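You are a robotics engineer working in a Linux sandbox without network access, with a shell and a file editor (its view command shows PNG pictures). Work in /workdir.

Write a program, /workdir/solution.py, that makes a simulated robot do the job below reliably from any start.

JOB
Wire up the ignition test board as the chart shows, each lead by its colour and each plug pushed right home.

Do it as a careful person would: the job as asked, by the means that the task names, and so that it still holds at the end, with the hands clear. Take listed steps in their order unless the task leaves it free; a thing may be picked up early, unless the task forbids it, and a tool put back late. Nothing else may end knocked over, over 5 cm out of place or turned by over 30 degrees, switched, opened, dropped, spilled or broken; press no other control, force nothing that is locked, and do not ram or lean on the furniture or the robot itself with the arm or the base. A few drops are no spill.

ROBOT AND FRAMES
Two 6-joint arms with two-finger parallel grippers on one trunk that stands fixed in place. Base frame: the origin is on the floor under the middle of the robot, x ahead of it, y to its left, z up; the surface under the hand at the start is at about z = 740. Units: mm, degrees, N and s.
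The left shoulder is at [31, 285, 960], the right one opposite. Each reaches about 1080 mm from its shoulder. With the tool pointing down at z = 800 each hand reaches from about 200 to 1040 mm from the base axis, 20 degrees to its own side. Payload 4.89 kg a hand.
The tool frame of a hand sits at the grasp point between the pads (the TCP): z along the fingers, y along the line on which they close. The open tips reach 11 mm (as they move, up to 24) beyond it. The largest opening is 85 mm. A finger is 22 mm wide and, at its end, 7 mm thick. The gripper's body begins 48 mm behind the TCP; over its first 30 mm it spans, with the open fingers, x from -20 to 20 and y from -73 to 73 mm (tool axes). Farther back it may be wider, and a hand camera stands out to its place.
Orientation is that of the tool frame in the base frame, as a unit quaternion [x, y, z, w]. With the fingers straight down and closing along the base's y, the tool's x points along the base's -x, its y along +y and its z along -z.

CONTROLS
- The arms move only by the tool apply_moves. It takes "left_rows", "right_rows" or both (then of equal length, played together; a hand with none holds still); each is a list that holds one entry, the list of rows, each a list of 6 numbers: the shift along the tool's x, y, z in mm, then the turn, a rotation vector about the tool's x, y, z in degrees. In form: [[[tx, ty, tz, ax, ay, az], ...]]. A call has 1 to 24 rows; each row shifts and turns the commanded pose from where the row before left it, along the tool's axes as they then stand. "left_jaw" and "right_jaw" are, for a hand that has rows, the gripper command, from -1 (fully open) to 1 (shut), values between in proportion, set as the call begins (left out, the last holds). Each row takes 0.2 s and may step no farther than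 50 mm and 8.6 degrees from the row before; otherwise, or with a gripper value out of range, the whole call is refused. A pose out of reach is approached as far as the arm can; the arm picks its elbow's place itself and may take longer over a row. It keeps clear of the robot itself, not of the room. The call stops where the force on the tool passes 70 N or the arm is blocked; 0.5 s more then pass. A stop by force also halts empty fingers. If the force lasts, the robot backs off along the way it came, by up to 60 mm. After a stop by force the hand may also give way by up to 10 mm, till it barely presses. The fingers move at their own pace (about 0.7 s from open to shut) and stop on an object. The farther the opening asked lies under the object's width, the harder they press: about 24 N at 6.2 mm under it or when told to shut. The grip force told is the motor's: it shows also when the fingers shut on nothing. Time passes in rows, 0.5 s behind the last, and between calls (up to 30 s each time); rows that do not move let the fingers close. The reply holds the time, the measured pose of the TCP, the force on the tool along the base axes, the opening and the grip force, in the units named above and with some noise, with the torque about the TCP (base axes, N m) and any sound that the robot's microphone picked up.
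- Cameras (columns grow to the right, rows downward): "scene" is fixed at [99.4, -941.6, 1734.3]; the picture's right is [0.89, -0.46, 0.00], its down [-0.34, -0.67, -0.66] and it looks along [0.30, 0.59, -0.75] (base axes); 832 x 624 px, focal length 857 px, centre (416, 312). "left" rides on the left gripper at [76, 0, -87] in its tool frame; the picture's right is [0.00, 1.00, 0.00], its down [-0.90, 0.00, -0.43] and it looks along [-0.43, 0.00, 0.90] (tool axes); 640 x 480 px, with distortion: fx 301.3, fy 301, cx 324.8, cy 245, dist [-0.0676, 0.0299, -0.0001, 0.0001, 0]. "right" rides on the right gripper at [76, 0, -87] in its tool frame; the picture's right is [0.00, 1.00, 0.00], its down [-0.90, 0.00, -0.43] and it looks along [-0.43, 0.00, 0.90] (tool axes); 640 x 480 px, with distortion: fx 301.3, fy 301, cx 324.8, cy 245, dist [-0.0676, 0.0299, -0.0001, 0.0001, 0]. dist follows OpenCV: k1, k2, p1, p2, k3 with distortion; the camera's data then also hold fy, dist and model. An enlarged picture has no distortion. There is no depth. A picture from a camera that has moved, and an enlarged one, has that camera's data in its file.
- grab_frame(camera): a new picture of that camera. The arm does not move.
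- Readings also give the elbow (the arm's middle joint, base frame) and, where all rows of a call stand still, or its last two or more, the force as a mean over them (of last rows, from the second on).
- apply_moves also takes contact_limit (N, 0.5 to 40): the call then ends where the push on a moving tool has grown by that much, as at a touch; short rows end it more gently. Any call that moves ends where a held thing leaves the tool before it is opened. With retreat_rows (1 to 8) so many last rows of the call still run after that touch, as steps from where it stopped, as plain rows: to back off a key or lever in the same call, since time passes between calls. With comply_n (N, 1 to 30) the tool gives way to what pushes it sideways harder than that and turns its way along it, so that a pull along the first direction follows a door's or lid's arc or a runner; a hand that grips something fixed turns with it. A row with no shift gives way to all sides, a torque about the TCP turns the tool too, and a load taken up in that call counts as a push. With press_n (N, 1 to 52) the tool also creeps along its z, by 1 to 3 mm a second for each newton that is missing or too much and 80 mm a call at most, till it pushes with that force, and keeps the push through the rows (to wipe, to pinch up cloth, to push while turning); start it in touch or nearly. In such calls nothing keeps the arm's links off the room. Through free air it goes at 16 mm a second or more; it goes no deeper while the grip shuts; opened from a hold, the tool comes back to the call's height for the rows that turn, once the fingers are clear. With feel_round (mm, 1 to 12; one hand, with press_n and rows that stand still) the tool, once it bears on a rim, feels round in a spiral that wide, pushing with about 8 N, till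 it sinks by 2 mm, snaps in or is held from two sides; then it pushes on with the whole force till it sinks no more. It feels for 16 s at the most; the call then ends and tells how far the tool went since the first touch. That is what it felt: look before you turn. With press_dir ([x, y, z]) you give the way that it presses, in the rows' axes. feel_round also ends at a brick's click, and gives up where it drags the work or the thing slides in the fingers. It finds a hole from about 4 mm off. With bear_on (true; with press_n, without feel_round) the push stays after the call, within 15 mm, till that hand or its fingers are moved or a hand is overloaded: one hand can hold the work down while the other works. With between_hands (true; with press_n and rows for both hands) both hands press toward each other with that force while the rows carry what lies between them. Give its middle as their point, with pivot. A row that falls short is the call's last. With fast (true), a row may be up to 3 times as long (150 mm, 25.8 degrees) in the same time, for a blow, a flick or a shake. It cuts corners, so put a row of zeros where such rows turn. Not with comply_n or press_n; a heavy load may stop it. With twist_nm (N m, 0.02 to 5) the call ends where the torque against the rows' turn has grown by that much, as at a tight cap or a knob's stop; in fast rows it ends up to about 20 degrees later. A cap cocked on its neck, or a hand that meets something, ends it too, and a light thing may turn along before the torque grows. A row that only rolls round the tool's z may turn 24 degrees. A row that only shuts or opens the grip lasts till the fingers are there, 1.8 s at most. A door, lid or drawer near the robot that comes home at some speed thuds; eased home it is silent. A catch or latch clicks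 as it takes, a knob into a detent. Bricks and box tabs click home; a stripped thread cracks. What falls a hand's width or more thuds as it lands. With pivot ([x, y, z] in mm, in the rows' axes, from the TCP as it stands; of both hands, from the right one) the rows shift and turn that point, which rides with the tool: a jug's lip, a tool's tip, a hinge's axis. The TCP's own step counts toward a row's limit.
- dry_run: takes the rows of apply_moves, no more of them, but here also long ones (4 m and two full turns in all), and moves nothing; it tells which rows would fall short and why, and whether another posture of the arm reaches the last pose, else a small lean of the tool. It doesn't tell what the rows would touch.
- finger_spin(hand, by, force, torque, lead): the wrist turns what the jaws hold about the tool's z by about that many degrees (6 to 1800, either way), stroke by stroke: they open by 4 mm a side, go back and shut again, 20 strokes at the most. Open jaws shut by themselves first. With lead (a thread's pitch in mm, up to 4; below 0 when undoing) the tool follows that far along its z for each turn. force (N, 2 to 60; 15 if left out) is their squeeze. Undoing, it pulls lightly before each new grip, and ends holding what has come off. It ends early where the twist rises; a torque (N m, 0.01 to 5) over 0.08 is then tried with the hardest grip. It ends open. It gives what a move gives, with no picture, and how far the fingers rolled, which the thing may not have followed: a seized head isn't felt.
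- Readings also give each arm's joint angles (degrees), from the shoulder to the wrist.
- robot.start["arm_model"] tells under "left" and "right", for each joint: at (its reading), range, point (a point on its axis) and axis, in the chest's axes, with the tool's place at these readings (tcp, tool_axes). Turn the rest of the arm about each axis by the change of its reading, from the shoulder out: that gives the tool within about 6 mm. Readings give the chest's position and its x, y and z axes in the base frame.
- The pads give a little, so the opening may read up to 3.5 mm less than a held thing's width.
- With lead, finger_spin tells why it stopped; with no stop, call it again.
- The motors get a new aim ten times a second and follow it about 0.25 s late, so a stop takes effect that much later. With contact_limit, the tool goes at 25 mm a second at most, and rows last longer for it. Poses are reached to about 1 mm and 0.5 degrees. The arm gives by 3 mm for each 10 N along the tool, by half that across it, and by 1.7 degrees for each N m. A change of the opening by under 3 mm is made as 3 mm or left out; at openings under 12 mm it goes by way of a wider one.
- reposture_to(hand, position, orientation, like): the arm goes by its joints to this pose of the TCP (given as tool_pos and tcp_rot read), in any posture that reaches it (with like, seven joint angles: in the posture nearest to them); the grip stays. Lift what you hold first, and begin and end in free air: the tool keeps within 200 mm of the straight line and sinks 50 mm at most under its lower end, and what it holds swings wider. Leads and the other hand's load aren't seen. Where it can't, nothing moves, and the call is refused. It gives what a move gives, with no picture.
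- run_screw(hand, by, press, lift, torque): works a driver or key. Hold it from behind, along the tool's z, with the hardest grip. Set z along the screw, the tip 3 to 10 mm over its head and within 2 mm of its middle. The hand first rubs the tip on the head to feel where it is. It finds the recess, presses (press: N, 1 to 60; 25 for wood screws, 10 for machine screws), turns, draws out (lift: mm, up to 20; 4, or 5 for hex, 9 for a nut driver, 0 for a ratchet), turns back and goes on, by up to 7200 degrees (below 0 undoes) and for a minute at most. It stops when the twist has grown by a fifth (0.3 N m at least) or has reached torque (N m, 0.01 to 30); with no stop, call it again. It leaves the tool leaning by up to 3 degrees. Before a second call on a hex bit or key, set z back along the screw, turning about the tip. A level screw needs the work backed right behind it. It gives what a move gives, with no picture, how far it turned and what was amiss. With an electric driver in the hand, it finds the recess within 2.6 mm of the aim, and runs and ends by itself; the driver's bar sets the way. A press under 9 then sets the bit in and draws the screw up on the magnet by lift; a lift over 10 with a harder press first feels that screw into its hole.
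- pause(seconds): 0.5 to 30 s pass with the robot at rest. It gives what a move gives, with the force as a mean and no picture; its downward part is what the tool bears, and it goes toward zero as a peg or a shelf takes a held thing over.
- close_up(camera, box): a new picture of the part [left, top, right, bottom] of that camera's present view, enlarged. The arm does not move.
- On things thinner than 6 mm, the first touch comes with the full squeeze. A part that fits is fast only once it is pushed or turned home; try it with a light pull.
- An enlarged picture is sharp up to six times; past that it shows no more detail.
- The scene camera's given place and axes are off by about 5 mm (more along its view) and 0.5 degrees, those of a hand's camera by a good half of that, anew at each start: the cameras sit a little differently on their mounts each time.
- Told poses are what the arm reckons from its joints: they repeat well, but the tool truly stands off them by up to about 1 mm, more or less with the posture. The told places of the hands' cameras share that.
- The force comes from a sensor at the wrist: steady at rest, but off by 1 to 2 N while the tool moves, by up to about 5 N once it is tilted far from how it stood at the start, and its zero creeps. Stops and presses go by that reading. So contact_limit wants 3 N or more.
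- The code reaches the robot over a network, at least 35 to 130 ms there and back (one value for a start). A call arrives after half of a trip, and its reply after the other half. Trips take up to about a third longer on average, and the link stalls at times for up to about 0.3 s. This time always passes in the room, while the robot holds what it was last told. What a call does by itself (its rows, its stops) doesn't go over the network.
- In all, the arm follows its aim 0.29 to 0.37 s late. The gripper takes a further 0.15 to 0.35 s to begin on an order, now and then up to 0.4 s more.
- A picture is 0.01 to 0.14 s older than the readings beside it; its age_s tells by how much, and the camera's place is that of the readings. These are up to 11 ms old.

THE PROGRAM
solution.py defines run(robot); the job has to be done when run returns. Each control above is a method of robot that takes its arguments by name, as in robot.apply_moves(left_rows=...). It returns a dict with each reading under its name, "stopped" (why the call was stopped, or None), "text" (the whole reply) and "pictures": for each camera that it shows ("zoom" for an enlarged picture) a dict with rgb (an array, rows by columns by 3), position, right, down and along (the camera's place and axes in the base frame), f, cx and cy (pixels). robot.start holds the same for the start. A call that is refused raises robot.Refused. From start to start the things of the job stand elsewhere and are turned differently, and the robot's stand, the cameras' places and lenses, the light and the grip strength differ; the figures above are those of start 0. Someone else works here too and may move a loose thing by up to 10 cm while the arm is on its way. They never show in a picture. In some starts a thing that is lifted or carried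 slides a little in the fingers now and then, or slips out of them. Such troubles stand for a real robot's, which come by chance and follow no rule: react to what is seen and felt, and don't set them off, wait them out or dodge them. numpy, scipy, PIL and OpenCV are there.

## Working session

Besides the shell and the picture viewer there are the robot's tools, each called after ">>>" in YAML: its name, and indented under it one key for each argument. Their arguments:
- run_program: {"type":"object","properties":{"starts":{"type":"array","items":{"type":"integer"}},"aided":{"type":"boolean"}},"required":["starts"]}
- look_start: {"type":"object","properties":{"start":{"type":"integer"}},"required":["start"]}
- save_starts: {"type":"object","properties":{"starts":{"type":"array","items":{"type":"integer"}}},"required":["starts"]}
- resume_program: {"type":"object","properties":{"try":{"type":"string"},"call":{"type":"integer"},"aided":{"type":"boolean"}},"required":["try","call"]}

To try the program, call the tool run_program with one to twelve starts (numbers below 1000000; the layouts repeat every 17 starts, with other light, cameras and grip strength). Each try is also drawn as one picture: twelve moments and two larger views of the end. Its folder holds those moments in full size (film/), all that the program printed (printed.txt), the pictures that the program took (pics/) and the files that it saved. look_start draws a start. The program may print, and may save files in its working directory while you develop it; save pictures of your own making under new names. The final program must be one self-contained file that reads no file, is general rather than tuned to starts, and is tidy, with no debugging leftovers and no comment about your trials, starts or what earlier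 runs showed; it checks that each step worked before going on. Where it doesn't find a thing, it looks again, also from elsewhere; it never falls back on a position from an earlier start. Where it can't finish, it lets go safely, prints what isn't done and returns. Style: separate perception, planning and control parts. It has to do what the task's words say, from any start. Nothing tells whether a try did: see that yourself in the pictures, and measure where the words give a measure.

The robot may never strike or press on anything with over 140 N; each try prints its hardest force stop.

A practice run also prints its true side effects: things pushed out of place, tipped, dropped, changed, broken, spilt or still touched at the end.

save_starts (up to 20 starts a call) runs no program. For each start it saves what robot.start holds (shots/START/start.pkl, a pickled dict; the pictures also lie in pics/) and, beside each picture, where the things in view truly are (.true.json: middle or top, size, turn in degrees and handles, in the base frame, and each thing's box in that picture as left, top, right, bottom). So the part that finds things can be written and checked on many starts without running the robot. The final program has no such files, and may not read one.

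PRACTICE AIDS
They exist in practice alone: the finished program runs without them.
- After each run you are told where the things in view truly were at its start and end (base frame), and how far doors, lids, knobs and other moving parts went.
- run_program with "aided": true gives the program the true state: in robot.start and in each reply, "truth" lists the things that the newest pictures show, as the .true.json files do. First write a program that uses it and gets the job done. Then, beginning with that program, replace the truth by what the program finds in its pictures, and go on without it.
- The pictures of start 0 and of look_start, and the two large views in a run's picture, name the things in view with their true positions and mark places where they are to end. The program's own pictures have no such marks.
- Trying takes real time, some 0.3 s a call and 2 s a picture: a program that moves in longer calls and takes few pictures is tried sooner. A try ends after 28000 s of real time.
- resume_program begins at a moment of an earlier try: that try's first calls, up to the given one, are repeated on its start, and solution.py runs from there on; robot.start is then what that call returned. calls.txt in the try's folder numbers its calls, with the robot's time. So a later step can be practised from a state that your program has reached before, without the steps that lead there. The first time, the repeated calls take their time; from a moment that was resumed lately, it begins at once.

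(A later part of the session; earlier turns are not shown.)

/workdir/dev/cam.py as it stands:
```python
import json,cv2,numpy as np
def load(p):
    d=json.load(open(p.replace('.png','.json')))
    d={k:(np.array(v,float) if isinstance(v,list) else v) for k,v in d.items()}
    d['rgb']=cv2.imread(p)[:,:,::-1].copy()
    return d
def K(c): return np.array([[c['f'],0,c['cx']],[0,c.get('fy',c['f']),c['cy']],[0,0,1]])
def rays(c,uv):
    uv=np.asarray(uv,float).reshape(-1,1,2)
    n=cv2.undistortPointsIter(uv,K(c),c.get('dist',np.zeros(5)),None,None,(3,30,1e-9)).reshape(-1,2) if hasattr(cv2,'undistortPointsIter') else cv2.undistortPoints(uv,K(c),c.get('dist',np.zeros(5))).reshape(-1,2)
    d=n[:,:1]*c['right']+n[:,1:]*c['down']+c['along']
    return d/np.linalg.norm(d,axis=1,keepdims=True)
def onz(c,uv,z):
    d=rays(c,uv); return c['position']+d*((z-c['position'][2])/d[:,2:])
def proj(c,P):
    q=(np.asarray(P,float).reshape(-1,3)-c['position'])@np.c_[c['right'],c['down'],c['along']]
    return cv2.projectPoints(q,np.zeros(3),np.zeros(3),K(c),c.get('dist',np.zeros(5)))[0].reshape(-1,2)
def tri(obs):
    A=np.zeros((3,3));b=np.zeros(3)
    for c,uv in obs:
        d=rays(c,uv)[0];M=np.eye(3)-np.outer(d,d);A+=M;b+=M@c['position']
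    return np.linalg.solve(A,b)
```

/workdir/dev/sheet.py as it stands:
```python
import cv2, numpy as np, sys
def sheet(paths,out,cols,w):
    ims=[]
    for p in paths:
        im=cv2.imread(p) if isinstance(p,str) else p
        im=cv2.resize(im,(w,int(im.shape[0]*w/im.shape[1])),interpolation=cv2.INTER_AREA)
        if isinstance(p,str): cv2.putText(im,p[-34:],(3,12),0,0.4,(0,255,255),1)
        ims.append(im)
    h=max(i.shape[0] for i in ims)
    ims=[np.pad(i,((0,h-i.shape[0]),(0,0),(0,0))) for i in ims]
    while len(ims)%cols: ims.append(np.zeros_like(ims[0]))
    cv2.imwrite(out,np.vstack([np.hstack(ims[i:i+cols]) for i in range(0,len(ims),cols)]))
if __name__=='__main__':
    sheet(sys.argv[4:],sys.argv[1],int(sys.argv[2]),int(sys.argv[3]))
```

```bash
cd /workdir; cat src/g_control.py src/h_job.py; cat dev/tail.txt dev/build.sh
```

```text
# ======================================================================================
# Control: moving and looking
# ======================================================================================

class Hand:
    """Moves one hand and takes its pictures.  All hands share the robot's newest readings."""

    def __init__(self, robot, name, readings):
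        self.robot, self.name, self.readings = robot, name, readings
        self.model = ArmModel(robot.start["arm_model"][name], np.array(robot.start["chest position"]))
        self.mount = Mount(np.zeros(3), np.zeros(3), np.ones(3))
        self.pose = Pose(self.position)
        self.sounds = ""
        self.resync()
        self.lens = View(robot.start["pictures"][name], name, self.mount)
        self.lens_place = (self.lens.told_position - self.position) @ self.axes
        self.lens_axes = self.axes.T @ self.lens.told_axes

    def read(self, what):
        return np.array(self.readings[f"{self.name}_{what}"], float)

    position = property(lambda self: self.read("tool_pos"))
    axes = property(lambda self: Rotation.from_quat(self.read("tcp_rot")).as_matrix())
    force = property(lambda self: self.read("ft_force"))
    opening = property(lambda self: round(float(self.read("opening")), 1))
    state = property(lambda self: ArmState(self.name, self.pose, self.read("joint angles")[self.model.moving], self.opening))

    def resync(self):
        """Take the measured pose as the commanded one, as the robot does after a stop."""
        self.commanded = self.position, self.axes
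        side, along = self.axes[:, 1], self.axes[:, 2]
        yaw = self.pose.yaw + wrap(yaw_of(side) - 90 - self.pose.yaw)
        self.pose = Pose(self.position, yaw, float(np.degrees(np.arctan2(along @ heading(yaw), -along[2]))))

    def call(self, control, **arguments):
        reply = getattr(self.robot, control)(**arguments)
        self.readings.update({k: v for k, v in reply.items() if k.startswith(HANDS)})
        self.sounds += " ".join(line for line in reply["text"].splitlines() if line.startswith("heard"))
        return reply

    def move(self, waypoints, step=45.0, turn=8.0, opening=None, rest=1, **options):
        """Go through the waypoints and rest for some rows.  Returns why the robot stopped short, or None."""
        poses = interpolate(self.pose, list(waypoints) + [waypoints[-1]] * rest, step, turn)
        if opening is not None:
            options[f"{self.name}_jaw"] = float(np.clip(1 - 2 * opening / 85, -1, 1))
        while poses:
            rows = []
            while poses and len(rows) < 24:
                position, axes = self.commanded
                shift = (poses[0].position - position) @ axes
                spin = Rotation.from_matrix(axes.T @ poses[0].axes).as_rotvec(degrees=True)
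                share = min(1.0, 49 / max(np.linalg.norm(shift), 1), 8.5 / max(np.linalg.norm(spin), 1))
                rows.append([round(float(x), 5) for x in share * np.r_[shift, spin]])
                self.commanded = (position + share * axes @ shift,
                                  axes @ Rotation.from_rotvec(share * spin, degrees=True).as_matrix())
                if share == 1.0:
                    self.pose = poses.pop(0)
            reply = self.call("apply_moves", **{f"{self.name}_rows": [rows]}, **options)
            if reply["stopped"]:
                self.resync()
                return reply["stopped"]
        return None

    def settle(self, goal, **options):
        """Go to a pose in free air and take out what the arm falls short of it."""
        stopped = self.move([goal], step=12, turn=5, **options)
        for _ in range(2):
            miss = goal.position - self.position
            if stopped or not 0.3 < np.linalg.norm(miss) < 2.5:
                break
            stopped = self.move([self.pose.moved(miss)])
        return stopped

    def grip(self, opening):
        return self.move([self.pose], opening=opening, rest=0)

    def fingers(self, margin):
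        balls = finger_balls(self.opening)
        return np.column_stack([balls[:, :3] @ self.axes.T + self.position, balls[:, 3] + margin])

    def look(self):
        view = View(self.call("grab_frame", camera=self.name)["pictures"][self.name], self.name, self.mount)
        view.hide(self.fingers(2))
        return view

    def look_closely(self, target, radius):
        """An enlarged picture of what lies within radius of the target."""
        lens = self.lens
        lens.told_position, lens.told_axes = self.position + self.axes @ self.lens_place, self.axes @ self.lens_axes
        lens.use_mount(self.mount.shift, self.mount.turn)
        half = np.clip(radius * lens.pixels_per_mm(target), 40, 220) * np.array([4 / 3, 1])
        middle = np.clip(lens.project(target), half, lens.size - half)
        box = [int(round(x)) for x in np.r_[middle - half, middle + half]]
        return View(self.call("close_up", camera=self.name, box=box)["pictures"]["zoom"], self.name, self.mount)


class Robot:
    """The two hands, and moves that keep them clear of each other."""

    def __init__(self, robot, room):
        readings = dict(robot.start)
        self.room = room
        self.hands = {name: Hand(robot, name, readings) for name in HANDS}
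        self.router = Router({name: hand.model for name, hand in self.hands.items()}, room)

    def partner(self, hand):
        return self.hands[other(hand.name)]

    def nearest_first(self, place):
        """The two hands, first the one on whose half of the board the place is."""
        names = HANDS if self.room.board.local(place)[0] < 300 else HANDS[::-1]
        return [self.hands[name] for name in names]

    def go(self, hand, goal, opening=None):
        """Travel to a pose past the other arm as it stands.  Returns whether the hand got there."""
        route = self.router.route(hand.state, goal, self.router.body(self.partner(hand).state))
        return route is not None and not hand.move(route[0], opening=opening) and np.linalg.norm(hand.position - goal.position) < 5

    def park(self, hand):
        if np.linalg.norm(hand.position - parking_pose(hand.name).position) < 5:
            return
        if hand.position[2] < TRAVEL_Z - 60:
            hand.move([hand.pose.at_height(TRAVEL_Z)])
        self.go(hand, parking_pose(hand.name))

    def go_alone(self, hand, goal, opening=None):
        """Like go, but the other hand makes way if it has to."""
        if self.go(hand, goal, opening):
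            return True
        self.park(self.partner(hand))
        return self.go(hand, goal, opening)


# ======================================================================================
# Control: handling one plug
# ======================================================================================

def holds_plug(hand):
    return 2 * BARREL_R - 2 < hand.opening < 2 * BARREL_R + 2.5


def rise(hand, opening=None):
    """Let go if asked, and take the hand straight up out of the leads."""
    if opening is not None:
        hand.grip(opening)
    hand.move([hand.pose.moved(40 * UP), hand.pose.at_height(max(TRAVEL_Z, hand.pose.position[2] + 40))], step=30)


def sight_plug(hand, plug, reach, swing):
    view = hand.look_closely(plug.centre, 34 + reach)
    view.hide(hand.fingers(0))
    seen = track_plug(view, plug, reach, swing)
    return seen if seen.score > PLUG_SEEN else None


def pick(room, hand, plug, lean):
    """From the hover, take the plug, following it if it moves.  Returns it in the tool frame, or None."""
    plug = sight_plug(hand, plug, 18, 40)
    for _ in range(4):
        if plug is None or room.hand_gap(grasp_pose(plug, lean), GRASP_OPENING) < 0:
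            return None
        hand.move([grasp_pose(plug, lean).moved(15 * UP)], step=15, turn=6, opening=GRASP_OPENING)
        plug, before = sight_plug(hand, plug, 12, 30), plug
        if plug is not None and np.linalg.norm(plug.centre - before.centre) < 4 and plug.axis @ before.axis > 0.985:
            break
    else:
        return None

    grasp = grasp_pose(plug, lean)
    on_bench = lowest_point(plug.centre, plug.axis) < BENCH_Z + 4 and plug.tilt < 15
    hand.move([grasp.moved(7 * UP)], step=6, rest=0)
    touched = hand.move([grasp.moved(-3 * on_bench * UP)], step=1.5, contact_limit=4)
    if hand.position[2] > grasp.position[2] + 3.5:
        return None
    plug = sight_plug(hand, plug, 8, 20)
    if plug is None or abs(plug.into_frame(hand.position, hand.axes).centre[1]) > GRASP_OPENING / 2 - BARREL_R + 1:
        return None
    hand.move([grasp_pose(plug, lean).at_height(hand.position[2] + (0.7 if touched else 0))], step=4, turn=4, rest=0)
    hand.grip(0)
    if not holds_plug(hand):
        return None
    held = plug.into_frame(hand.position, hand.axes)
    return replace(held, centre=held.centre * [1, 0, 1], axis=unit(held.axis * [1, 0, 1]))


class Plugging:
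    """Brings a plug that hovers over its socket home, with the other hand's camera watching from the side."""

    def __init__(self, robot, hand, held, name):
        self.robot, self.hand, self.watcher, self.held = robot, hand, robot.partner(hand), held
        self.board, self.socket = robot.room.board, robot.room.board.socket(name)
        self.offsets = {}

    @property
    def plug(self):
        return self.held.out_of_frame(self.hand.position, self.hand.axes)

    @property
    def depth(self):
        return self.socket[2] - self.plug.point(PIN_TIP)[2]

    def pose(self, height):
        return upright_pose(self.held, self.socket + height * UP, self.board.yaw)

    def look(self, find_holes=False):
        """Both cameras' views, each shifted so that the socket's hole is where it belongs."""
        views = [hand.look_closely(self.socket + max(14 - self.depth, 14) * UP * 0.8, 30) for hand in (self.hand, self.watcher)]
        for view in views:
            pixel = find_hole(view, self.socket, 4) if find_holes else None
            if pixel is not None:
                self.offsets[view.hand] = view.offset_to(self.socket, pixel)
            view.position = view.position + self.offsets.get(view.hand, 0)
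        fingers = self.hand.fingers(0.5)
        closing = self.hand.axes[:, 1]
        views[1].hide(fingers[((fingers[:, :3] - self.hand.position) @ closing) * ((views[1].position - self.socket) @ closing) > 0])
        return views

    def measure(self, views, reach, swing):
        """Learn how the plug sits in the fingers.  Returns whether it was seen."""
        seen = fit_held_plug(views, self.plug, self.hand.axes[:, 1], reach, swing)
        if seen.score > HELD_SEEN:
            self.held = seen.into_frame(self.hand.position, self.hand.axes)
        return seen.score > HELD_SEEN

    def line_up(self, watch_pose):
        """Stand the plug upright just over the hole.  Returns whether that was seen to be so."""
        if self.hand.settle(self.pose(18)) or not self.robot.go(self.watcher, watch_pose):
            return False
        self.offsets = {}
        if not holds_plug(self.hand) or not self.measure(self.look(find_holes=True), 9, 32):
            return False
        for _ in range(4):
            if self.robot.room.hand_gap(self.pose(-HOME_DEPTH / 2), 2 * BARREL_R) < -1:
                return False
            self.hand.move([self.pose(max(-self.depth, 10))], step=10, turn=6, rest=0) if self.plug.tilt < 84 else None
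            if self.hand.settle(self.pose(3.5)) or not holds_plug(self.hand) or not self.measure(self.look(), 3, 8):
                return False
            if np.linalg.norm((self.plug.point(PIN_TIP) - self.socket)[:2]) < 0.6 and self.plug.tilt > 86.5:
                return True
        return np.linalg.norm((self.plug.point(PIN_TIP) - self.socket)[:2]) < 1.0

    def push(self):
        """Push the plug in.  Returns False if the pin stood on the rim instead."""
        hand = self.hand
        hand.sounds = ""
        top = hand.pose.moved((self.socket - self.plug.point(PIN_TIP)))
        hand.move([top.moved(1.5 * UP)], rest=3)
        rest_force = hand.force[2]
        hand.move([top.moved(-6.5 * UP)], step=2, rest=3)
        if self.depth < 3.6 and hand.force[2] - rest_force > 7:
            hand.move([top.moved(6 * UP)], step=4)
            return False
        for command in np.arange(14, 27, 2.5):
            stopped = hand.move([top.moved(-command * UP)], step=2, rest=2)
            pad_corner = hand.position + hand.axes @ [PAD_HALF_WIDTH, 0, PAD_TIP]
            if stopped or "snap" in hand.sounds or pad_corner[2] < self.socket[2] + 1.5 or hand.force[2] - rest_force > 32:
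                break
        return True

    def let_go(self):
        """Ease off, open, and draw back along the fingers."""
        hand = self.hand
        hand.move([hand.pose.at_height(hand.position[2] - 0.5)], step=3, rest=0)
        hand.grip(22)
        hand.move([hand.pose.moved(-55 * hand.pose.axes[:, 2])], step=14)

    def standing(self):
        """How far the released plug stands proud, or None if it isn't in the socket."""
        views = [hand.look_closely(self.socket + 14 * UP, 30) for hand in (self.hand, self.watcher)]
        return standing_height(views, self.held.colour, self.socket)


HELD_SEEN = 0.15


def press_down(hand, board, socket, proud):
    """Push a plug that stands in its socket home by the barrel's shoulder, the fingers astride its cone."""
    shoulder = socket + (PIN_TIP + BARREL_END - HOME_DEPTH + proud) * UP
    on_shoulder = pose_with([PAD_HALF_WIDTH - 1, 0, PAD_TIP], shoulder, board.yaw, 30)
    over = on_shoulder.moved(5 * UP)
    hand.move([over.moved(-45 * over.axes[:, 2])], step=20, opening=20, rest=0)
    hand.settle(over)
    hand.grip(8.5)
    hand.move([over], rest=3)
    rest_force, hand.sounds = hand.force[2], ""
    for command in np.arange(6, proud + 18, 2.5):
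        stopped = hand.move([on_shoulder.moved(-command * UP)], step=2, rest=2)
        if stopped or "snap" in hand.sounds or hand.force[2] - rest_force > 30:
            break
    hand.move([on_shoulder.moved(2 * UP)], step=4, rest=0)
    hand.grip(22)
    hand.move([hand.pose.moved(-55 * hand.pose.axes[:, 2])], step=14)


def withdraw(hand):
    """Leave the board's leads along the fingers, then upwards."""
    clear = hand.pose.moved(-70 * hand.pose.axes[:, 2])
    hand.move([clear, clear.at_height(max(TRAVEL_Z, clear.position[2]))], step=30)


def lay_down(board, hand, held, socket):
    """Put a held plug back on the bench before its socket."""
    along = board.local(socket)[0]
    flat = replace(hand.pose, pitch=max(hand.pose.pitch - 80, -50))
    hand.move([hand.pose.moved(20 * UP), hand.pose.moved(20 * UP - 80 * board.axes[:, 1])], step=20)
    low = pose_with(held.centre, board.place(along, -175, BENCH_Z + 12), flat.yaw, flat.pitch)
    hand.move([low.moved(45 * UP)], step=20)
    hand.move([low], step=5, contact_limit=4)
    rise(hand, GRASP_OPENING)


# ======================================================================================
# Control: the whole job
< truncated lines 314-332 >
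...sockets(colour)]

    # ---------------------------------------------------------------- looking round

    def find_board(self):
        """Find the row of sockets, and from it how the hand cameras sit.  Returns whether that worked."""
        views = []
        for x, y in ((480, 220), (560, 160), (420, 320)):
            for hand, side in zip(self.robot.hands.values(), (1, -1)):
                if self.robot.go(hand, Pose(np.array([x, side * y, 1030.0]))):
                    views.append(hand.look())
            self.room.board = match_board(np.concatenate([spot_holes(view) for view in views] or [np.zeros((0, 3))]))
            if self.board is not None:
                break
        else:
            return False
        for hand, along in zip(self.robot.hands.values(), (130, 480)):
            for pose in (pose_looking_at(self.board.place(along, -30, SOCKET_Z), 210, 0, 25),
                         pose_looking_at(self.board.place(along, -20, SOCKET_Z), 280, 70 if along > 300 else -70, 25)):
                if self.robot.go_alone(hand, pose):
                    views.append(hand.look())
            views += self.look_round(self.board.place(along, -125, BENCH_Z))
        mounts = {name: hand.mount for name, hand in self.robot.hands.items()}
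        for reach in (12, 4):
            self.room.board, counts = calibrate(views, self.board, mounts, reach)
        self.note_leads([view for view in views if view.survey])
        return min(counts.values()) >= 4

    def look_round(self, place):
        for hand in self.robot.nearest_first(place):
            views = [hand.look() for pose in survey_poses(place) if self.robot.go_alone(hand, pose, opening=GRASP_OPENING)]
            for view in views:
                view.survey = True
            if views:
                return views
        return []

    def note_leads(self, views):
        """Remember the loose ends that the views show.  Returns the colours of the leads seen whole."""
        whole = set()
        for colour in self.unfinished():
            ends = find_lead(views, colour, self.room)
            if len(ends) == len(self.room.empty_sockets(colour)):
                whole.add(colour)
            if len(ends) >= len(self.ends[colour]):
                self.ends[colour] = ends
        for colour in whole:
            self.ends[colour] = [replace(end, covered=is_covered(views, end, self.others(colour))) for end in self.ends[colour]]
        return whole

    def others(self, colour):
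        return [end for name in self.unfinished() if name != colour for end in self.ends[name]]

    def search(self, colour):
        """Look for a lead where it is thought to be, then farther afield.  Returns the leads seen whole."""
        points = [self.board.socket(name) for name in WIRING[colour] if name in self.room.plugged]
        points += [end.plug.centre for end in self.ends[colour]]
        along = self.board.local(np.mean(points or [self.board.socket(name) for name in WIRING[colour]], axis=0))[0]
        self.ends[colour], views = [], []
        for aside, back in ((0, -125), (0, -20), (-170, -150), (170, -150)):
            views += self.look_round(self.board.place(along + aside, back, BENCH_Z))
            whole = self.note_leads(views)
            if colour in whole:
                break
        return whole

    # ---------------------------------------------------------------- choosing

    def strategy(self, colour):
        clutter = [end.balls for end in self.others(colour)]
        return Strategy(self.room, colour, self.ends[colour], np.vstack(clutter + [np.zeros((0, 4))]))

    def burden(self, colour):
        """Leads that lie on top go first, then those half plugged in, then the easy ones."""
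        ends, begun = self.ends[colour], len(self.room.empty_sockets(colour)) == 1
        cost = min(self.strategy(colour).transfers()[0].cost, 2.5) if ends else 0
        return cost + 4 * sum(end.covered for end in ends) - 3 * begun + 1.5 * max(self.failures[colour] - 2, 0)

    def next_lead(self):
        """The lead to go on with, freshly seen."""
        fresh, searched = set(), set()
        while True:
            colour = min(self.unfinished(), key=self.burden)
            if colour in fresh | searched:
                return colour
            fresh |= self.search(colour)
            searched.add(colour)

    # ---------------------------------------------------------------- acting

    def step(self):
        colour = self.next_lead()
        strategy = self.strategy(colour)
        transfers = strategy.transfers() if self.ends[colour] else []
        cost = transfers[0].cost if transfers else BLOCKED
        cost += 1.2 * (self.failures[colour] % 3 == 2)
        if cost > 1.1 and (self.shifts[colour] < self.MOST_SHIFTS or cost >= BLOCKED):
            if any(self.try_shift(shift) for shift in strategy.shifts()[:40] if shift.cost < cost):
                self.shifts[colour] += 1
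                self.failures[colour] += self.failures[colour] % 3 == 2
                return
        for transfer in transfers:
            choice = self.hand_for(strategy, transfer)
            if choice is not None:
                if self.transfer(transfer, *choice):
                    self.shifts[colour] = self.failures[colour] = 0
                    return
                break
        self.failures[colour] += 1

    def hand_for(self, strategy, transfer):
        """A hand and a lean with which the whole transfer can be made, or None."""
        router, socket = self.robot.router, self.board.socket(transfer.socket)
        for lean in strategy.leans(transfer.plug):
            grasp = grasp_pose(transfer.plug, lean)
            held = transfer.plug.into_frame(grasp.position, grasp.axes)
            for hand in self.robot.nearest_first(socket):
                route = router.route(replace(hand.state, opening=GRASP_OPENING), grasp.moved(HOVER * UP))
                state = route and router.follow(route[1], [grasp])
                if state and router.follow(replace(state, opening=2 * BARREL_R), carry_way(self.board, grasp, held, socket)):
                    return hand, lean
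        return None

    def try_shift(self, shift):
        """Make the shift if a hand can.  Returns whether it was made."""
        router, over = self.robot.router, shift.pinch.moved(HOVER * UP)
        for hand in self.robot.nearest_first(shift.pinch.position):
            route = router.route(replace(hand.state, opening=shift.opening), over)
            if route and router.follow(route[1], [shift.pinch] + shift.way):
                break
        else:
            return False
        self.robot.park(self.robot.partner(hand))
        if self.robot.go(hand, over, shift.opening):
            hand.move([shift.pinch.moved(14 * UP)], step=16, rest=0)
            hand.move([shift.pinch.moved(-2 * UP)], step=2, contact_limit=4)
            if hand.position[2] < shift.pinch.position[2] + 4:
                hand.grip(0)
                if not hand.move(shift.way[:-1] + [shift.way[-1].moved(10 * UP)], step=16, turn=6, rest=0):
                    hand.move(shift.way[-1:], step=3, contact_limit=4)
        rise(hand, shift.opening + 6)
        return True

    def transfer(self, transfer, hand, lean):
        """Take the plug to its socket.  Returns whether it is in."""
        colour, socket = transfer.plug.colour, self.board.socket(transfer.socket)
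        self.robot.park(self.robot.partner(hand))
        if not self.robot.go(hand, grasp_pose(transfer.plug, lean).moved(HOVER * UP), opening=50):
            rise(hand)
            return False
        held = pick(self.room, hand, transfer.plug, lean)
        if held is None or hand.move(carry_way(self.board, hand.pose, held, socket), step=20, turn=7) or not holds_plug(hand):
            rise(hand, GRASP_OPENING)
            return False

        plugging = Plugging(self.robot, hand, held, transfer.socket)
        poses = list(watch_poses(self.room, plugging.watcher.name, socket))
        if not any(holds_plug(hand) and plugging.line_up(pose) and plugging.push() for pose in poses):
            self.robot.park(plugging.watcher)
            lay_down(self.board, hand, plugging.held, socket) if hand.opening > 2 else rise(hand, GRASP_OPENING)
            return False
        snapped = "snap" in hand.sounds
        plugging.let_go()
        proud = plugging.standing()
        if proud is not None and (proud > 1.5 or not snapped):
            press_down(hand, self.board, socket, proud)
            proud = plugging.standing()
        self.robot.park(plugging.watcher)
        withdraw(hand)
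        if proud is None and not snapped:
            return False
        self.room.plugged[transfer.socket] = colour
        self.ends[colour] = [end for end in self.ends[colour] if end.plug is not transfer.plug]
        return True

    def inspect(self):
        """Look at every plugged socket; press what stands proud.  Returns the sockets that aren't right."""
        faults = []
        for name, colour in sorted(self.room.plugged.items(), key=lambda item: SOCKETS[item[0]]):
            socket = self.board.socket(name)
            hand, proud = self.robot.nearest_first(socket)[0], None
            for yaw in (0, 25, -25):
                if proud is None and self.robot.go_alone(hand, pose_looking_at(socket + 12 * UP, 300, self.board.yaw + yaw, 38)):
                    proud = standing_height([hand.look_closely(socket + 12 * UP, 30)], colour, socket)
            if proud is None or proud > 2.5:
                faults.append(name)
        return faults

    def work(self):
        """Do the job.  Returns what is left undone."""
        if not self.find_board():
            return ["the board wasn't found"]
        for _ in range(self.MOST_STEPS):
            if not self.unfinished():
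                break
            self.step()
        faults = self.inspect()
        return ([f"no {colour} plug in {name}" for colour in WIRING for name in self.room.empty_sockets(colour)]
                + [f"the plug in {name} wasn't seen to be home" for name in faults])

    def stand_back(self):
        for hand in self.robot.hands.values():
            self.robot.park(hand)


def run(robot):
    job = Job(robot)
    undone = job.work()
    job.stand_back()
    print("Not done: " + "; ".join(undone) if undone else "All five leads are plugged in as the chart shows.")


# ---- development harness ----
import pickle as _pk, time as _tm, traceback as _tb
_LOG=[]; _REC=[]; _ST={'n':0,'t':0,'pic':0,'truth':{}}
np.set_printoptions(precision=1,suppress=True,linewidth=220)
def _log(*a): _LOG.append(f"[{_ST['n']} t{_ST['t']:.0f} p{_ST['pic']}] "+' '.join(str(x) for x in a))
class _Proxy:
    def __init__(s,r): s.r=r; s.start=r.start; s.Refused=r.Refused; _REC.append(('start',{},s.slim(r.start)))
    def slim(s,r): return {k:({c:{kk:vv for kk,vv in p.items() if kk!='rgb'} for c,p in v.items()} if k=='pictures' else v) for k,v in r.items()}
    def __getattr__(s,name):
        def f(**k):
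            r=getattr(s.r,name)(**k); _ST['n']+=1; _ST['t']=r.get('time_s',_ST['t']); _REC.append((name,k,s.slim(r)))
            if name in('close_up','grab_frame'): _ST['pic']+=1; _ST['truth']=r.get('truth',[])
            if r.get('stopped') and 'contact_limit' not in k: _log('  STOP',r['stopped'])
            for l in r['text'].splitlines():
                if l and not l.startswith(('left','right','chest','time')) and name=='apply_moves' and 'contact_limit' not in k: _log('  TXT',l[:150])
            return r
        return f
def _tr(p):
    c=[t for t in _ST['truth'] if t['name']==p.colour+' plug']
    if not c: return ''
    m=p.point(6); t=min(c,key=lambda t:np.linalg.norm(t['centre']-m))
    return f" err{m-t['centre']} truetilt{90-t['tilt']}"
def _pl(p,b=None):
    if p is None: return 'None'
    c=p.centre if b is None else b.local(p.centre)+[0,0,44]
    return f"{p.colour} {c} yaw{yaw_of(p.axis):.0f} tilt{p.tilt:.0f} s{p.score:.2f}"
def _wrap(owner,name,after=None,before=None):
    g=globals(); f=g[name] if owner is None else getattr(owner,name)
    def w(*a,**k):
        if before: before(*a,**k)
        r=f(*a,**k)
        if after: after(r,*a,**k)
        return r
    if owner is None: g[name]=w
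    else: setattr(owner,name,w)
def _ends(r,j,v):
    for c in j.unfinished(): _log('  ends' if c in r else '  old ',' | '.join(_pl(e.plug,j.board)+f" w{len(e.wire)}"+(' COV' if e.covered else '') for e in j.ends[c]) or c)
_wrap(Job,'note_leads',_ends)
_wrap(Job,'find_board',lambda r,j:_log('board',r,j.board,[(h.mount.shift,h.mount.turn) for h in j.robot.hands.values()]))
_wrap(Job,'transfer',lambda r,j,t,h,l:_log('TRANSFER ->',r),lambda j,t,h,l:_log('TRANSFER',_pl(t.plug,j.board),t.socket,f'cost{t.cost:.2f}',h.name,l))
_wrap(Job,'try_shift',lambda r,j,s:r and _log('SHIFT',s.colour,j.board.local(s.pinch.position),'open',s.opening,'to',j.board.local(s.way[-1].position),f'yaw{s.pinch.yaw:.0f}>{s.way[-1].yaw:.0f} cost{s.cost:.2f}'))
_wrap(Job,'inspect',lambda r,j:_log('INSPECT',r))
_wrap(Robot,'go',lambda r,s,h,g,*a,**k:r or _log('  nogo',h.name,g.position,round(g.yaw),round(g.pitch),'at',h.position))
_wrap(None,'track_plug',lambda r,v,p,*a:_log('  track',_pl(r),'d',r.centre-p.centre,_tr(r)))
_wrap(None,'pick',lambda r,room,h,p,l:_log('  pick',r and (r.centre,round(yaw_of([r.axis[2],r.axis[0]]))),'open',h.opening,'grip',h.read('grip_force'),'z',h.position[2]))
_wrap(None,'fit_held_plug',lambda r,v,p,*a:_log('  held',_pl(r),'d',r.centre-p.centre,'dtip',r.point(24)-p.point(24),_tr(r)))
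_wrap(Plugging,'line_up',lambda r,s,w:_log('  line_up',r,'miss',s.plug.point(24)-s.socket,'offs',{k:v for k,v in s.offsets.items()},'watch',round(w.yaw),round(w.pitch)))
def _pushlog(s): _ST['push']=len(_REC); _ST['ps']=s
def _pushed(r,s):
    h=s.hand.name; out=[]
    for n,k,q in _REC[_ST['push']:]:
        tip=np.array(q[h+'_tool_pos'])+Rotation.from_quat(q[h+'_tcp_rot']).as_matrix()@s.held.point(24)
        out.append(f"{s.socket[2]-tip[2]:.1f}/{q[h+'_ft_force'][2]:.0f}"+('*' if 'snap' in q['text'] else ''))
    _log('  push',r,' '.join(out),'F',s.hand.force)
_wrap(Plugging,'push',_pushed,_pushlog)
_wrap(None,'standing_height',lambda r,v,c,s:_log('  standing',c,r,_tr(seated_plug(c,s))))
_wrap(None,'press_down',lambda r,h,*a:_log('  PRESS_DOWN',h.sounds))
_wrap(None,'lay_down',lambda r,*a:_log('  LAY_DOWN'))
_run=run
def run(robot):
    t=_tm.process_time()
    try: _run(_Proxy(robot))
    except Exception:
        _log(_tb.format_exc()); print(_tb.format_exc()[-600:])
    _log('cpu',round(_tm.process_time()-t))
    open('log.txt','w').write('\n'.join(_LOG)+'\n'); _pk.dump(_REC,open('rec.pkl','wb'))
    print(_LOG[-1],'T',sum('TRANSFER ->' in l for l in _LOG),'S',sum('SHIFT' in l for l in _LOG))
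#!/bin/bash
cd /workdir
if [ "$1" = final ]; then cat src/*.py > solution.py; else cat src/*.py dev/tail.txt > solution.py; fi
python -c "exec(open('/workdir/solution.py').read())" && wc -l solution.py
```

```bash
cd /workdir; sed -n 172,200p src/h_job.py; ls runs; ls runs/008_start0 | head; grep -n "INSPECT\|standing" runs/008_start0/log.txt | tail -22; cat dev/lib.py
```

```text
    hand.move([hand.pose.moved(20 * UP), hand.pose.moved(20 * UP - 80 * board.axes[:, 1])], step=20)
    low = pose_with(held.centre, board.place(along, -175, BENCH_Z + 12), flat.yaw, flat.pitch)
    hand.move([low.moved(45 * UP)], step=20)
    hand.move([low], step=5, contact_limit=4)
    rise(hand, GRASP_OPENING)


# ======================================================================================
# Control: the whole job
# ======================================================================================

class Job:
    MOST_STEPS = 40
    MOST_SHIFTS = 3   # in a row for one lead, before an awkward grasp is tried anyway

    def __init__(self, robot):
        self.room = Room()
        self.robot = Robot(robot, self.room)
        self.views = [hand.lens for hand in ()]
        self.ends = {colour: [] for colour in WIRING}   # each lead's loose ends as last seen
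        self.shifts, self.failures = Counter(), Counter()

    @property
    def board(self):
        return self.room.board

    def unfinished(self):
        return [colour for colour in WIRING if self.room.empty_sockets(colour)]

002_start1
003_start0
004_start0
005_start0
006_start1
006_start11
006_start13
006_start14
006_start15
006_start16
006_start2
006_start3
006_start5
006_start6
006_start8
006_start9
007_start0
008_start0
calls.txt
film
film.png
log.txt
pics
printed.txt
rec.pkl
solution.py
25:[77 t109 p30]   standing red -0.25  err[0.6 0.4 0.3] truetilt89
42:[115 t166 p42]   standing red -0.25  err[1.1 0.4 0.3] truetilt90
229:[389 t656 p90]   standing green -0.25  err[0.5 0.4 0.3] truetilt90
274:[432 t716 p104]   standing green -0.5  err[0.1 0.4 0.3] truetilt89
330:[483 t801 p120]   standing blue 0.75  err[-0.1  1.4 -1.7] truetilt87
589:[787 t1096 p273]   standing blue -0.5  err[-0.8  0.4  0.3] truetilt88
631:[829 t1154 p287]   standing yellow -0.5  err[-1.1  0.4  0.3] truetilt90
670:[867 t1210 p299]   standing yellow -1.0  err[-1.5  0.4  0.3] truetilt90
898:[1081 t1583 p378]   standing yellow 0.5  err[-1.5  0.4  0.3] truetilt90
900:[1083 t1585 p379]   standing yellow -0.25  err[-1.1  0.4  0.3] truetilt90
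902:[1085 t1586 p380]   standing blue -1.0  err[-0.8  0.4  0.3] truetilt88
904:[1087 t1590 p381]   standing blue 2.0  err[-0.1  0.4 -1.7] truetilt89
906:[1089 t1592 p382]   standing green -0.25  err[0.1 0.4 0.3] truetilt89
908:[1091 t1593 p383]   standing green -0.75  err[0.5 0.4 0.3] truetilt90
910:[1093 t1595 p384]   standing red -0.5  err[0.6 0.4 0.3] truetilt90
912:[1095 t1597 p385]   standing red -1.0  err[1.1 0.4 0.3] truetilt90
913:[1095 t1597 p385] INSPECT []
import glob,os,json,pickle,sys,time
src=''.join(open(f).read() for f in sorted(glob.glob('/workdir/src/*.py')))
open('/workdir/dev/_all.py','w').write(src)
exec(compile(src,'/workdir/dev/_all.py','exec'))
from cam import load
from sheet import sheet
def mounts0(): return {h:Mount(np.zeros(3),np.zeros(3),np.ones(3)) for h in HANDS}
np.set_printoptions(precision=2,suppress=True,linewidth=200)
def getdata(i):
    d=pickle.load(open('/workdir/dev/survey.pkl','rb'))[i]; M={h:Mount(*d['M'][h]) for h in HANDS}
    V=[View(load(f),'left' if 'left' in f else 'right',M['left' if 'left' in f else 'right']) for f in d['files']]
    return V,Board(*d['b']),d['plugs']
IDS=[1,2,3,5,6,8,9,11,13,14,15,16]
```

View /workdir/start0/pics/000_scene.png

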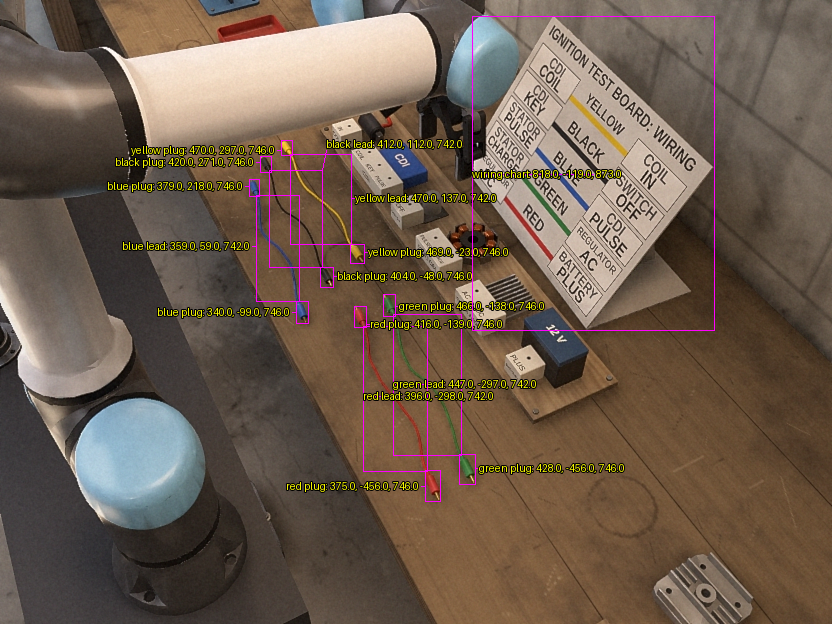

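```bash
cd /workdir; cat > dev/t_gap.py <<'E'
import pickle,sys,numpy as np
from scipy.spatial.transform import Rotation as R
np.set_printoptions(precision=1,suppress=True,linewidth=200)
rec=pickle.load(open(sys.argv[1]+'/rec.pkl','rb')); h=sys.argv[2]; a,b=int(sys.argv[3]),int(sys.argv[4])
s=rec[0][2]; P=np.array(s[h+'_tool_pos']); A=R.from_quat(s[h+'_tcp_rot']).as_matrix()
for i,(n,k,q) in enumerate(rec):
    if n!='apply_moves' or h+'_rows' not in k: continue
    d=np.zeros(3)
    for r in k[h+'_rows'][0]:
        P=P+A@np.array(r[:3]); d+=A@np.array(r[:3]); A=A@R.from_rotvec(r[3:],degrees=True).as_matrix()
    p=np.array(q[h+'_tool_pos']); m=R.from_quat(q[h+'_tcp_rot']).as_matrix()
    ex=[x for x in q if not x.startswith(('left_','right_','chest','time','text','stopped','pictures','truth'))]
    if a<=i<=b: print(i,len(k[h+'_rows'][0]),'d',d,'gap',p-P,'rot',R.from_matrix(m@A.T).as_rotvec(degrees=True),'F',np.array(q[h+'_ft_force']),'CL' if 'contact_limit' in k else '',(q['stopped'] or '')[:20],ex or '')
    if q['stopped']: P,A=p,m
E
python dev/t_gap.py runs/008_start0 left 440 540 | head -70; grep -n "push" runs/008_start0/log.txt
```

```text
442 18 d [-210.    29.1 -133.9] gap [-1.   0.9 -1.8] rot [ 0.1  0.4 -0.1] F [-0.3  0.8  1. ]   ["left joints allow a turn about the tool's z of", 'stops so far']
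444 1 d [0. 0. 0.] gap [-1.   0.9 -1.7] rot [ 0.2  0.4 -0. ] F [-0.3  0.5  0.9]   ["left joints allow a turn about the tool's z of", 'stops so far']
445 7 d [ -0.  -0. 143.] gap [ 0.   0.6 -1.2] rot [ 0.1  0.3 -0.1] F [-0.7  0.8  0. ]   ["left joints allow a turn about the tool's z of", 'stops so far']
446 15 d [210.  120.3  -9.1] gap [-0.8  1.1 -1.8] rot [ 0.1  0.2 -0. ] F [-0.2 -0.2 -0.8]   ["left joints allow a turn about the tool's z of", 'stops so far']
448 6 d [-82.2 -75.   12.4] gap [-0.5  1.5 -1.8] rot [0.2 0.1 0.1] F [-0.2  0.4  0.7]   ["left joints allow a turn about the tool's z of", 'stops so far']
450 6 d [ 82.2 -75.  -12.4] gap [-0.5  1.2 -2.5] rot [ 0.2  0.1 -0. ] F [-0.2 -0.4 -0.8]   ["left joints allow a turn about the tool's z of", 'stops so far']
452 16 d [-123.3  529.9   69.1] gap [-1.1  1.3 -0.6] rot [0.  0.1 0. ] F [-0.1 -0.3 -0.5]   ["left joints allow a turn about the tool's z of", 'stops so far']
466 18 d [ 245.2 -476.2  -73.9] gap [-0.5  1.9 -2.3] rot [0.  0.4 0. ] F [-0.9 -1.1 -1.1]   ["left joints allow a turn about the tool's z of", 'stops so far']
484 18 d [-245.2  476.2   73.9] gap [-0.5  1.3 -0.8] rot [0.  0.3 0.2] F [ 0.3 -0.7 -0.2]   ["left joints allow a turn about the tool's z of", 'stops so far']
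486 14 d [ 123.7 -463.8  -69.1] gap [-0.8  1.1 -1.9] rot [-0.   0.1 -0.1] F [ 0.1 -0.8 -0.9]   ["left joints allow a turn about the tool's z of", 'stops so far']
489 6 d [-82.2 -75.   12.4] gap [-1.   1.5 -2.1] rot [0.1 0.2 0. ] F [-0.1 -0.5  0.7]   ["left joints allow a turn about the tool's z of", 'stops so far']
491 6 d [ 82.2 -75.  -12.4] gap [-0.4  1.3 -2.6] rot [ 0.2  0.2 -0.1] F [-0.2 -0.9 -0.5]   ["left joints allow a turn about the tool's z of", 'stops so far']
493 17 d [ -74.2  100.2 -133. ] gap [-1.4  1.8 -2. ] rot [0.3 0.3 0.3] F [-0.3 -0.1  0.4]   ["left joints allow a turn about the tool's z of", 'stops so far']
495 4 d [  1.    0.4 -44.1] gap [-1.5  2.  -2.1] rot [ 0.   0.3 -0.2] F [-1.   0.   0.5]   ["left joints allow a turn about the tool's z of", 'stops so far']
497 2 d [-0.2  0.1 -7.7] gap [-1.5  1.9 -2.4] rot [0.1 0.3 0.3] F [-0.5  0.1  0.3]   ["left joints allow a turn about the tool's z of", 'stops so far']
498 8 d [  0.  -0. -10.] gap [-1.5  1.4 -0.6] rot [0.3 0.1 0.2] F [-1.2  1.1  3.7] CL  ["left joints allow a turn about the tool's z of", 'stops so far']
500 1 d [ 0.   0.1 -0.6] gap [-1.5  1.3 -0.1] rot [0.3 0.2 0.2] F [-1.6  1.5  6.1]   ["left joints allow a turn about the tool's z of", 'stops so far']
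501 1 d [0. 0. 0.] gap [-1.3  0.8  0.3] rot [ 0.  -0.   0.2] F [1.  0.2 6.3]   ["left joints allow a turn about the tool's z of", 'stops so far']
502 24 d [133.9  78.3  74.9] gap [-1.2  1.7 -2.6] rot [0.3 0.4 0.1] F [-1.3  0.4  4.1]   ["left joints allow a turn about the tool's z of", 'stops so far']
503 1 d [0. 0. 0.] gap [-1.4  1.6 -2.5] rot [0.2 0.4 0.1] F [-1.2  0.4  3.8]   ["left joints allow a turn about the tool's z of", 'stops so far']
504 2 d [0. 0. 0.] gap [-1.4  1.6 -2.5] rot [0.3 0.4 0.3] F [-1.1  0.3  3.9]   ["left joints allow a turn about the tool's z of", 'stops so far']
508 3 d [  0.2   0.  -14.9] gap [-1.6  1.4 -2.6] rot [0.1 0.  0.2] F [-1.   1.   4.6]   ["left joints allow a turn about the tool's z of", 'stops so far']
511 2 d [-0.4 -0.4  0.1] gap [-1.2  1.7 -2.7] rot [0.1 0.5 0.2] F [-1.1  1.1  4.5]   ["left joints allow a turn about the tool's z of", 'stops so far']
514 2 d [ 0.1  0.  -0.1] gap [-1.3  1.7 -2.6] rot [0.1 0.4 0.2] F [-1.2  1.   4.6]   ["left joints allow a turn about the tool's z of", 'stops so far']
517 2 d [ 0. -0. -0.] gap [-1.3  1.7 -2.6] rot [0.1 0.4 0.2] F [-1.1  0.8  4.6]   ["left joints allow a turn about the tool's z of", 'stops so far']
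520 3 d [-0.   0.  14.5] gap [-1.2  1.8 -3. ] rot [0.2 0.4 0.2] F [-0.9  0.2  4.1]   ["left joints allow a turn about the tool's z of", 'stops so far']
524 3 d [  0.1   0.3 -14.6] gap [-1.5  1.4 -2.3] rot [0.1 0.3 0.2] F [-0.5  0.9  4.1]   ["left joints allow a turn about the tool's z of", 'stops so far']
527 2 d [-0.2 -0.2  0.1] gap [-1.2  1.6 -2.3] rot [0.1 0.6 0.2] F [-0.8  1.1  4.1]   ["left joints allow a turn about the tool's z of", 'stops so far']
530 2 d [ 0.  -0.   0.1] gap [-1.2  1.6 -2.3] rot [0.1 0.5 0.2] F [-1.   1.1  4.1]   ["left joints allow a turn about the tool's z of", 'stops so far']
533 2 d [-0. -0.  0.] gap [-1.2  1.6 -2.3] rot [0.1 0.6 0.2] F [-0.7  1.2  4.1]   ["left joints allow a turn about the tool's z of", 'stops so far']
536 3 d [ 0.   0.  14.5] gap [-1.3  1.7 -2.5] rot [0.2 0.6 0.2] F [-1.   0.7  3.5]   ["left joints allow a turn about the tool's z of", 'stops so far']
540 3 d [ -0.8   0.3 -14.5] gap [-1.4  1.7 -2.3] rot [0.1 0.2 0.2] F [-1.2  0.8  4.3]   ["left joints allow a turn about the tool's z of", 'stops so far']
24:[72 t105 p28]   push True -1.2/0 4.1/7 7.8/15 12.1/14* F [-1.5  1.1 13.5]
41:[110 t162 p40]   push True -1.9/1 3.8/6 7.6/15 11.6/12* F [-1.2 -0.8 11.6]
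225:[384 t652 p88]   push True -1.5/1 3.9/6 7.8/16 11.9/12* F [-3.   2.  12.3]
270:[427 t712 p102]   push True -1.7/2 3.5/6 7.3/15 11.7/10* F [-0.9  2.1  9.8]
326:[478 t797 p118]   push True -1.2/2 4.1/8 7.5/16 9.8/16 10.4/20* F [-2.1  1.4 20.2]
585:[782 t1092 p271]   push True -2.3/4 3.6/9 7.3/18 11.6/14* F [-1.7  2.5 13.6]
627:[824 t1150 p285]   push True -1.5/4 4.5/10 8.0/19 11.7/17* F [-1.3  1.9 16.6]
666:[862 t1205 p297]   push True -1.0/4 4.2/10 7.9/19 11.8/16* F [-2.7 -1.2 15.6]
```

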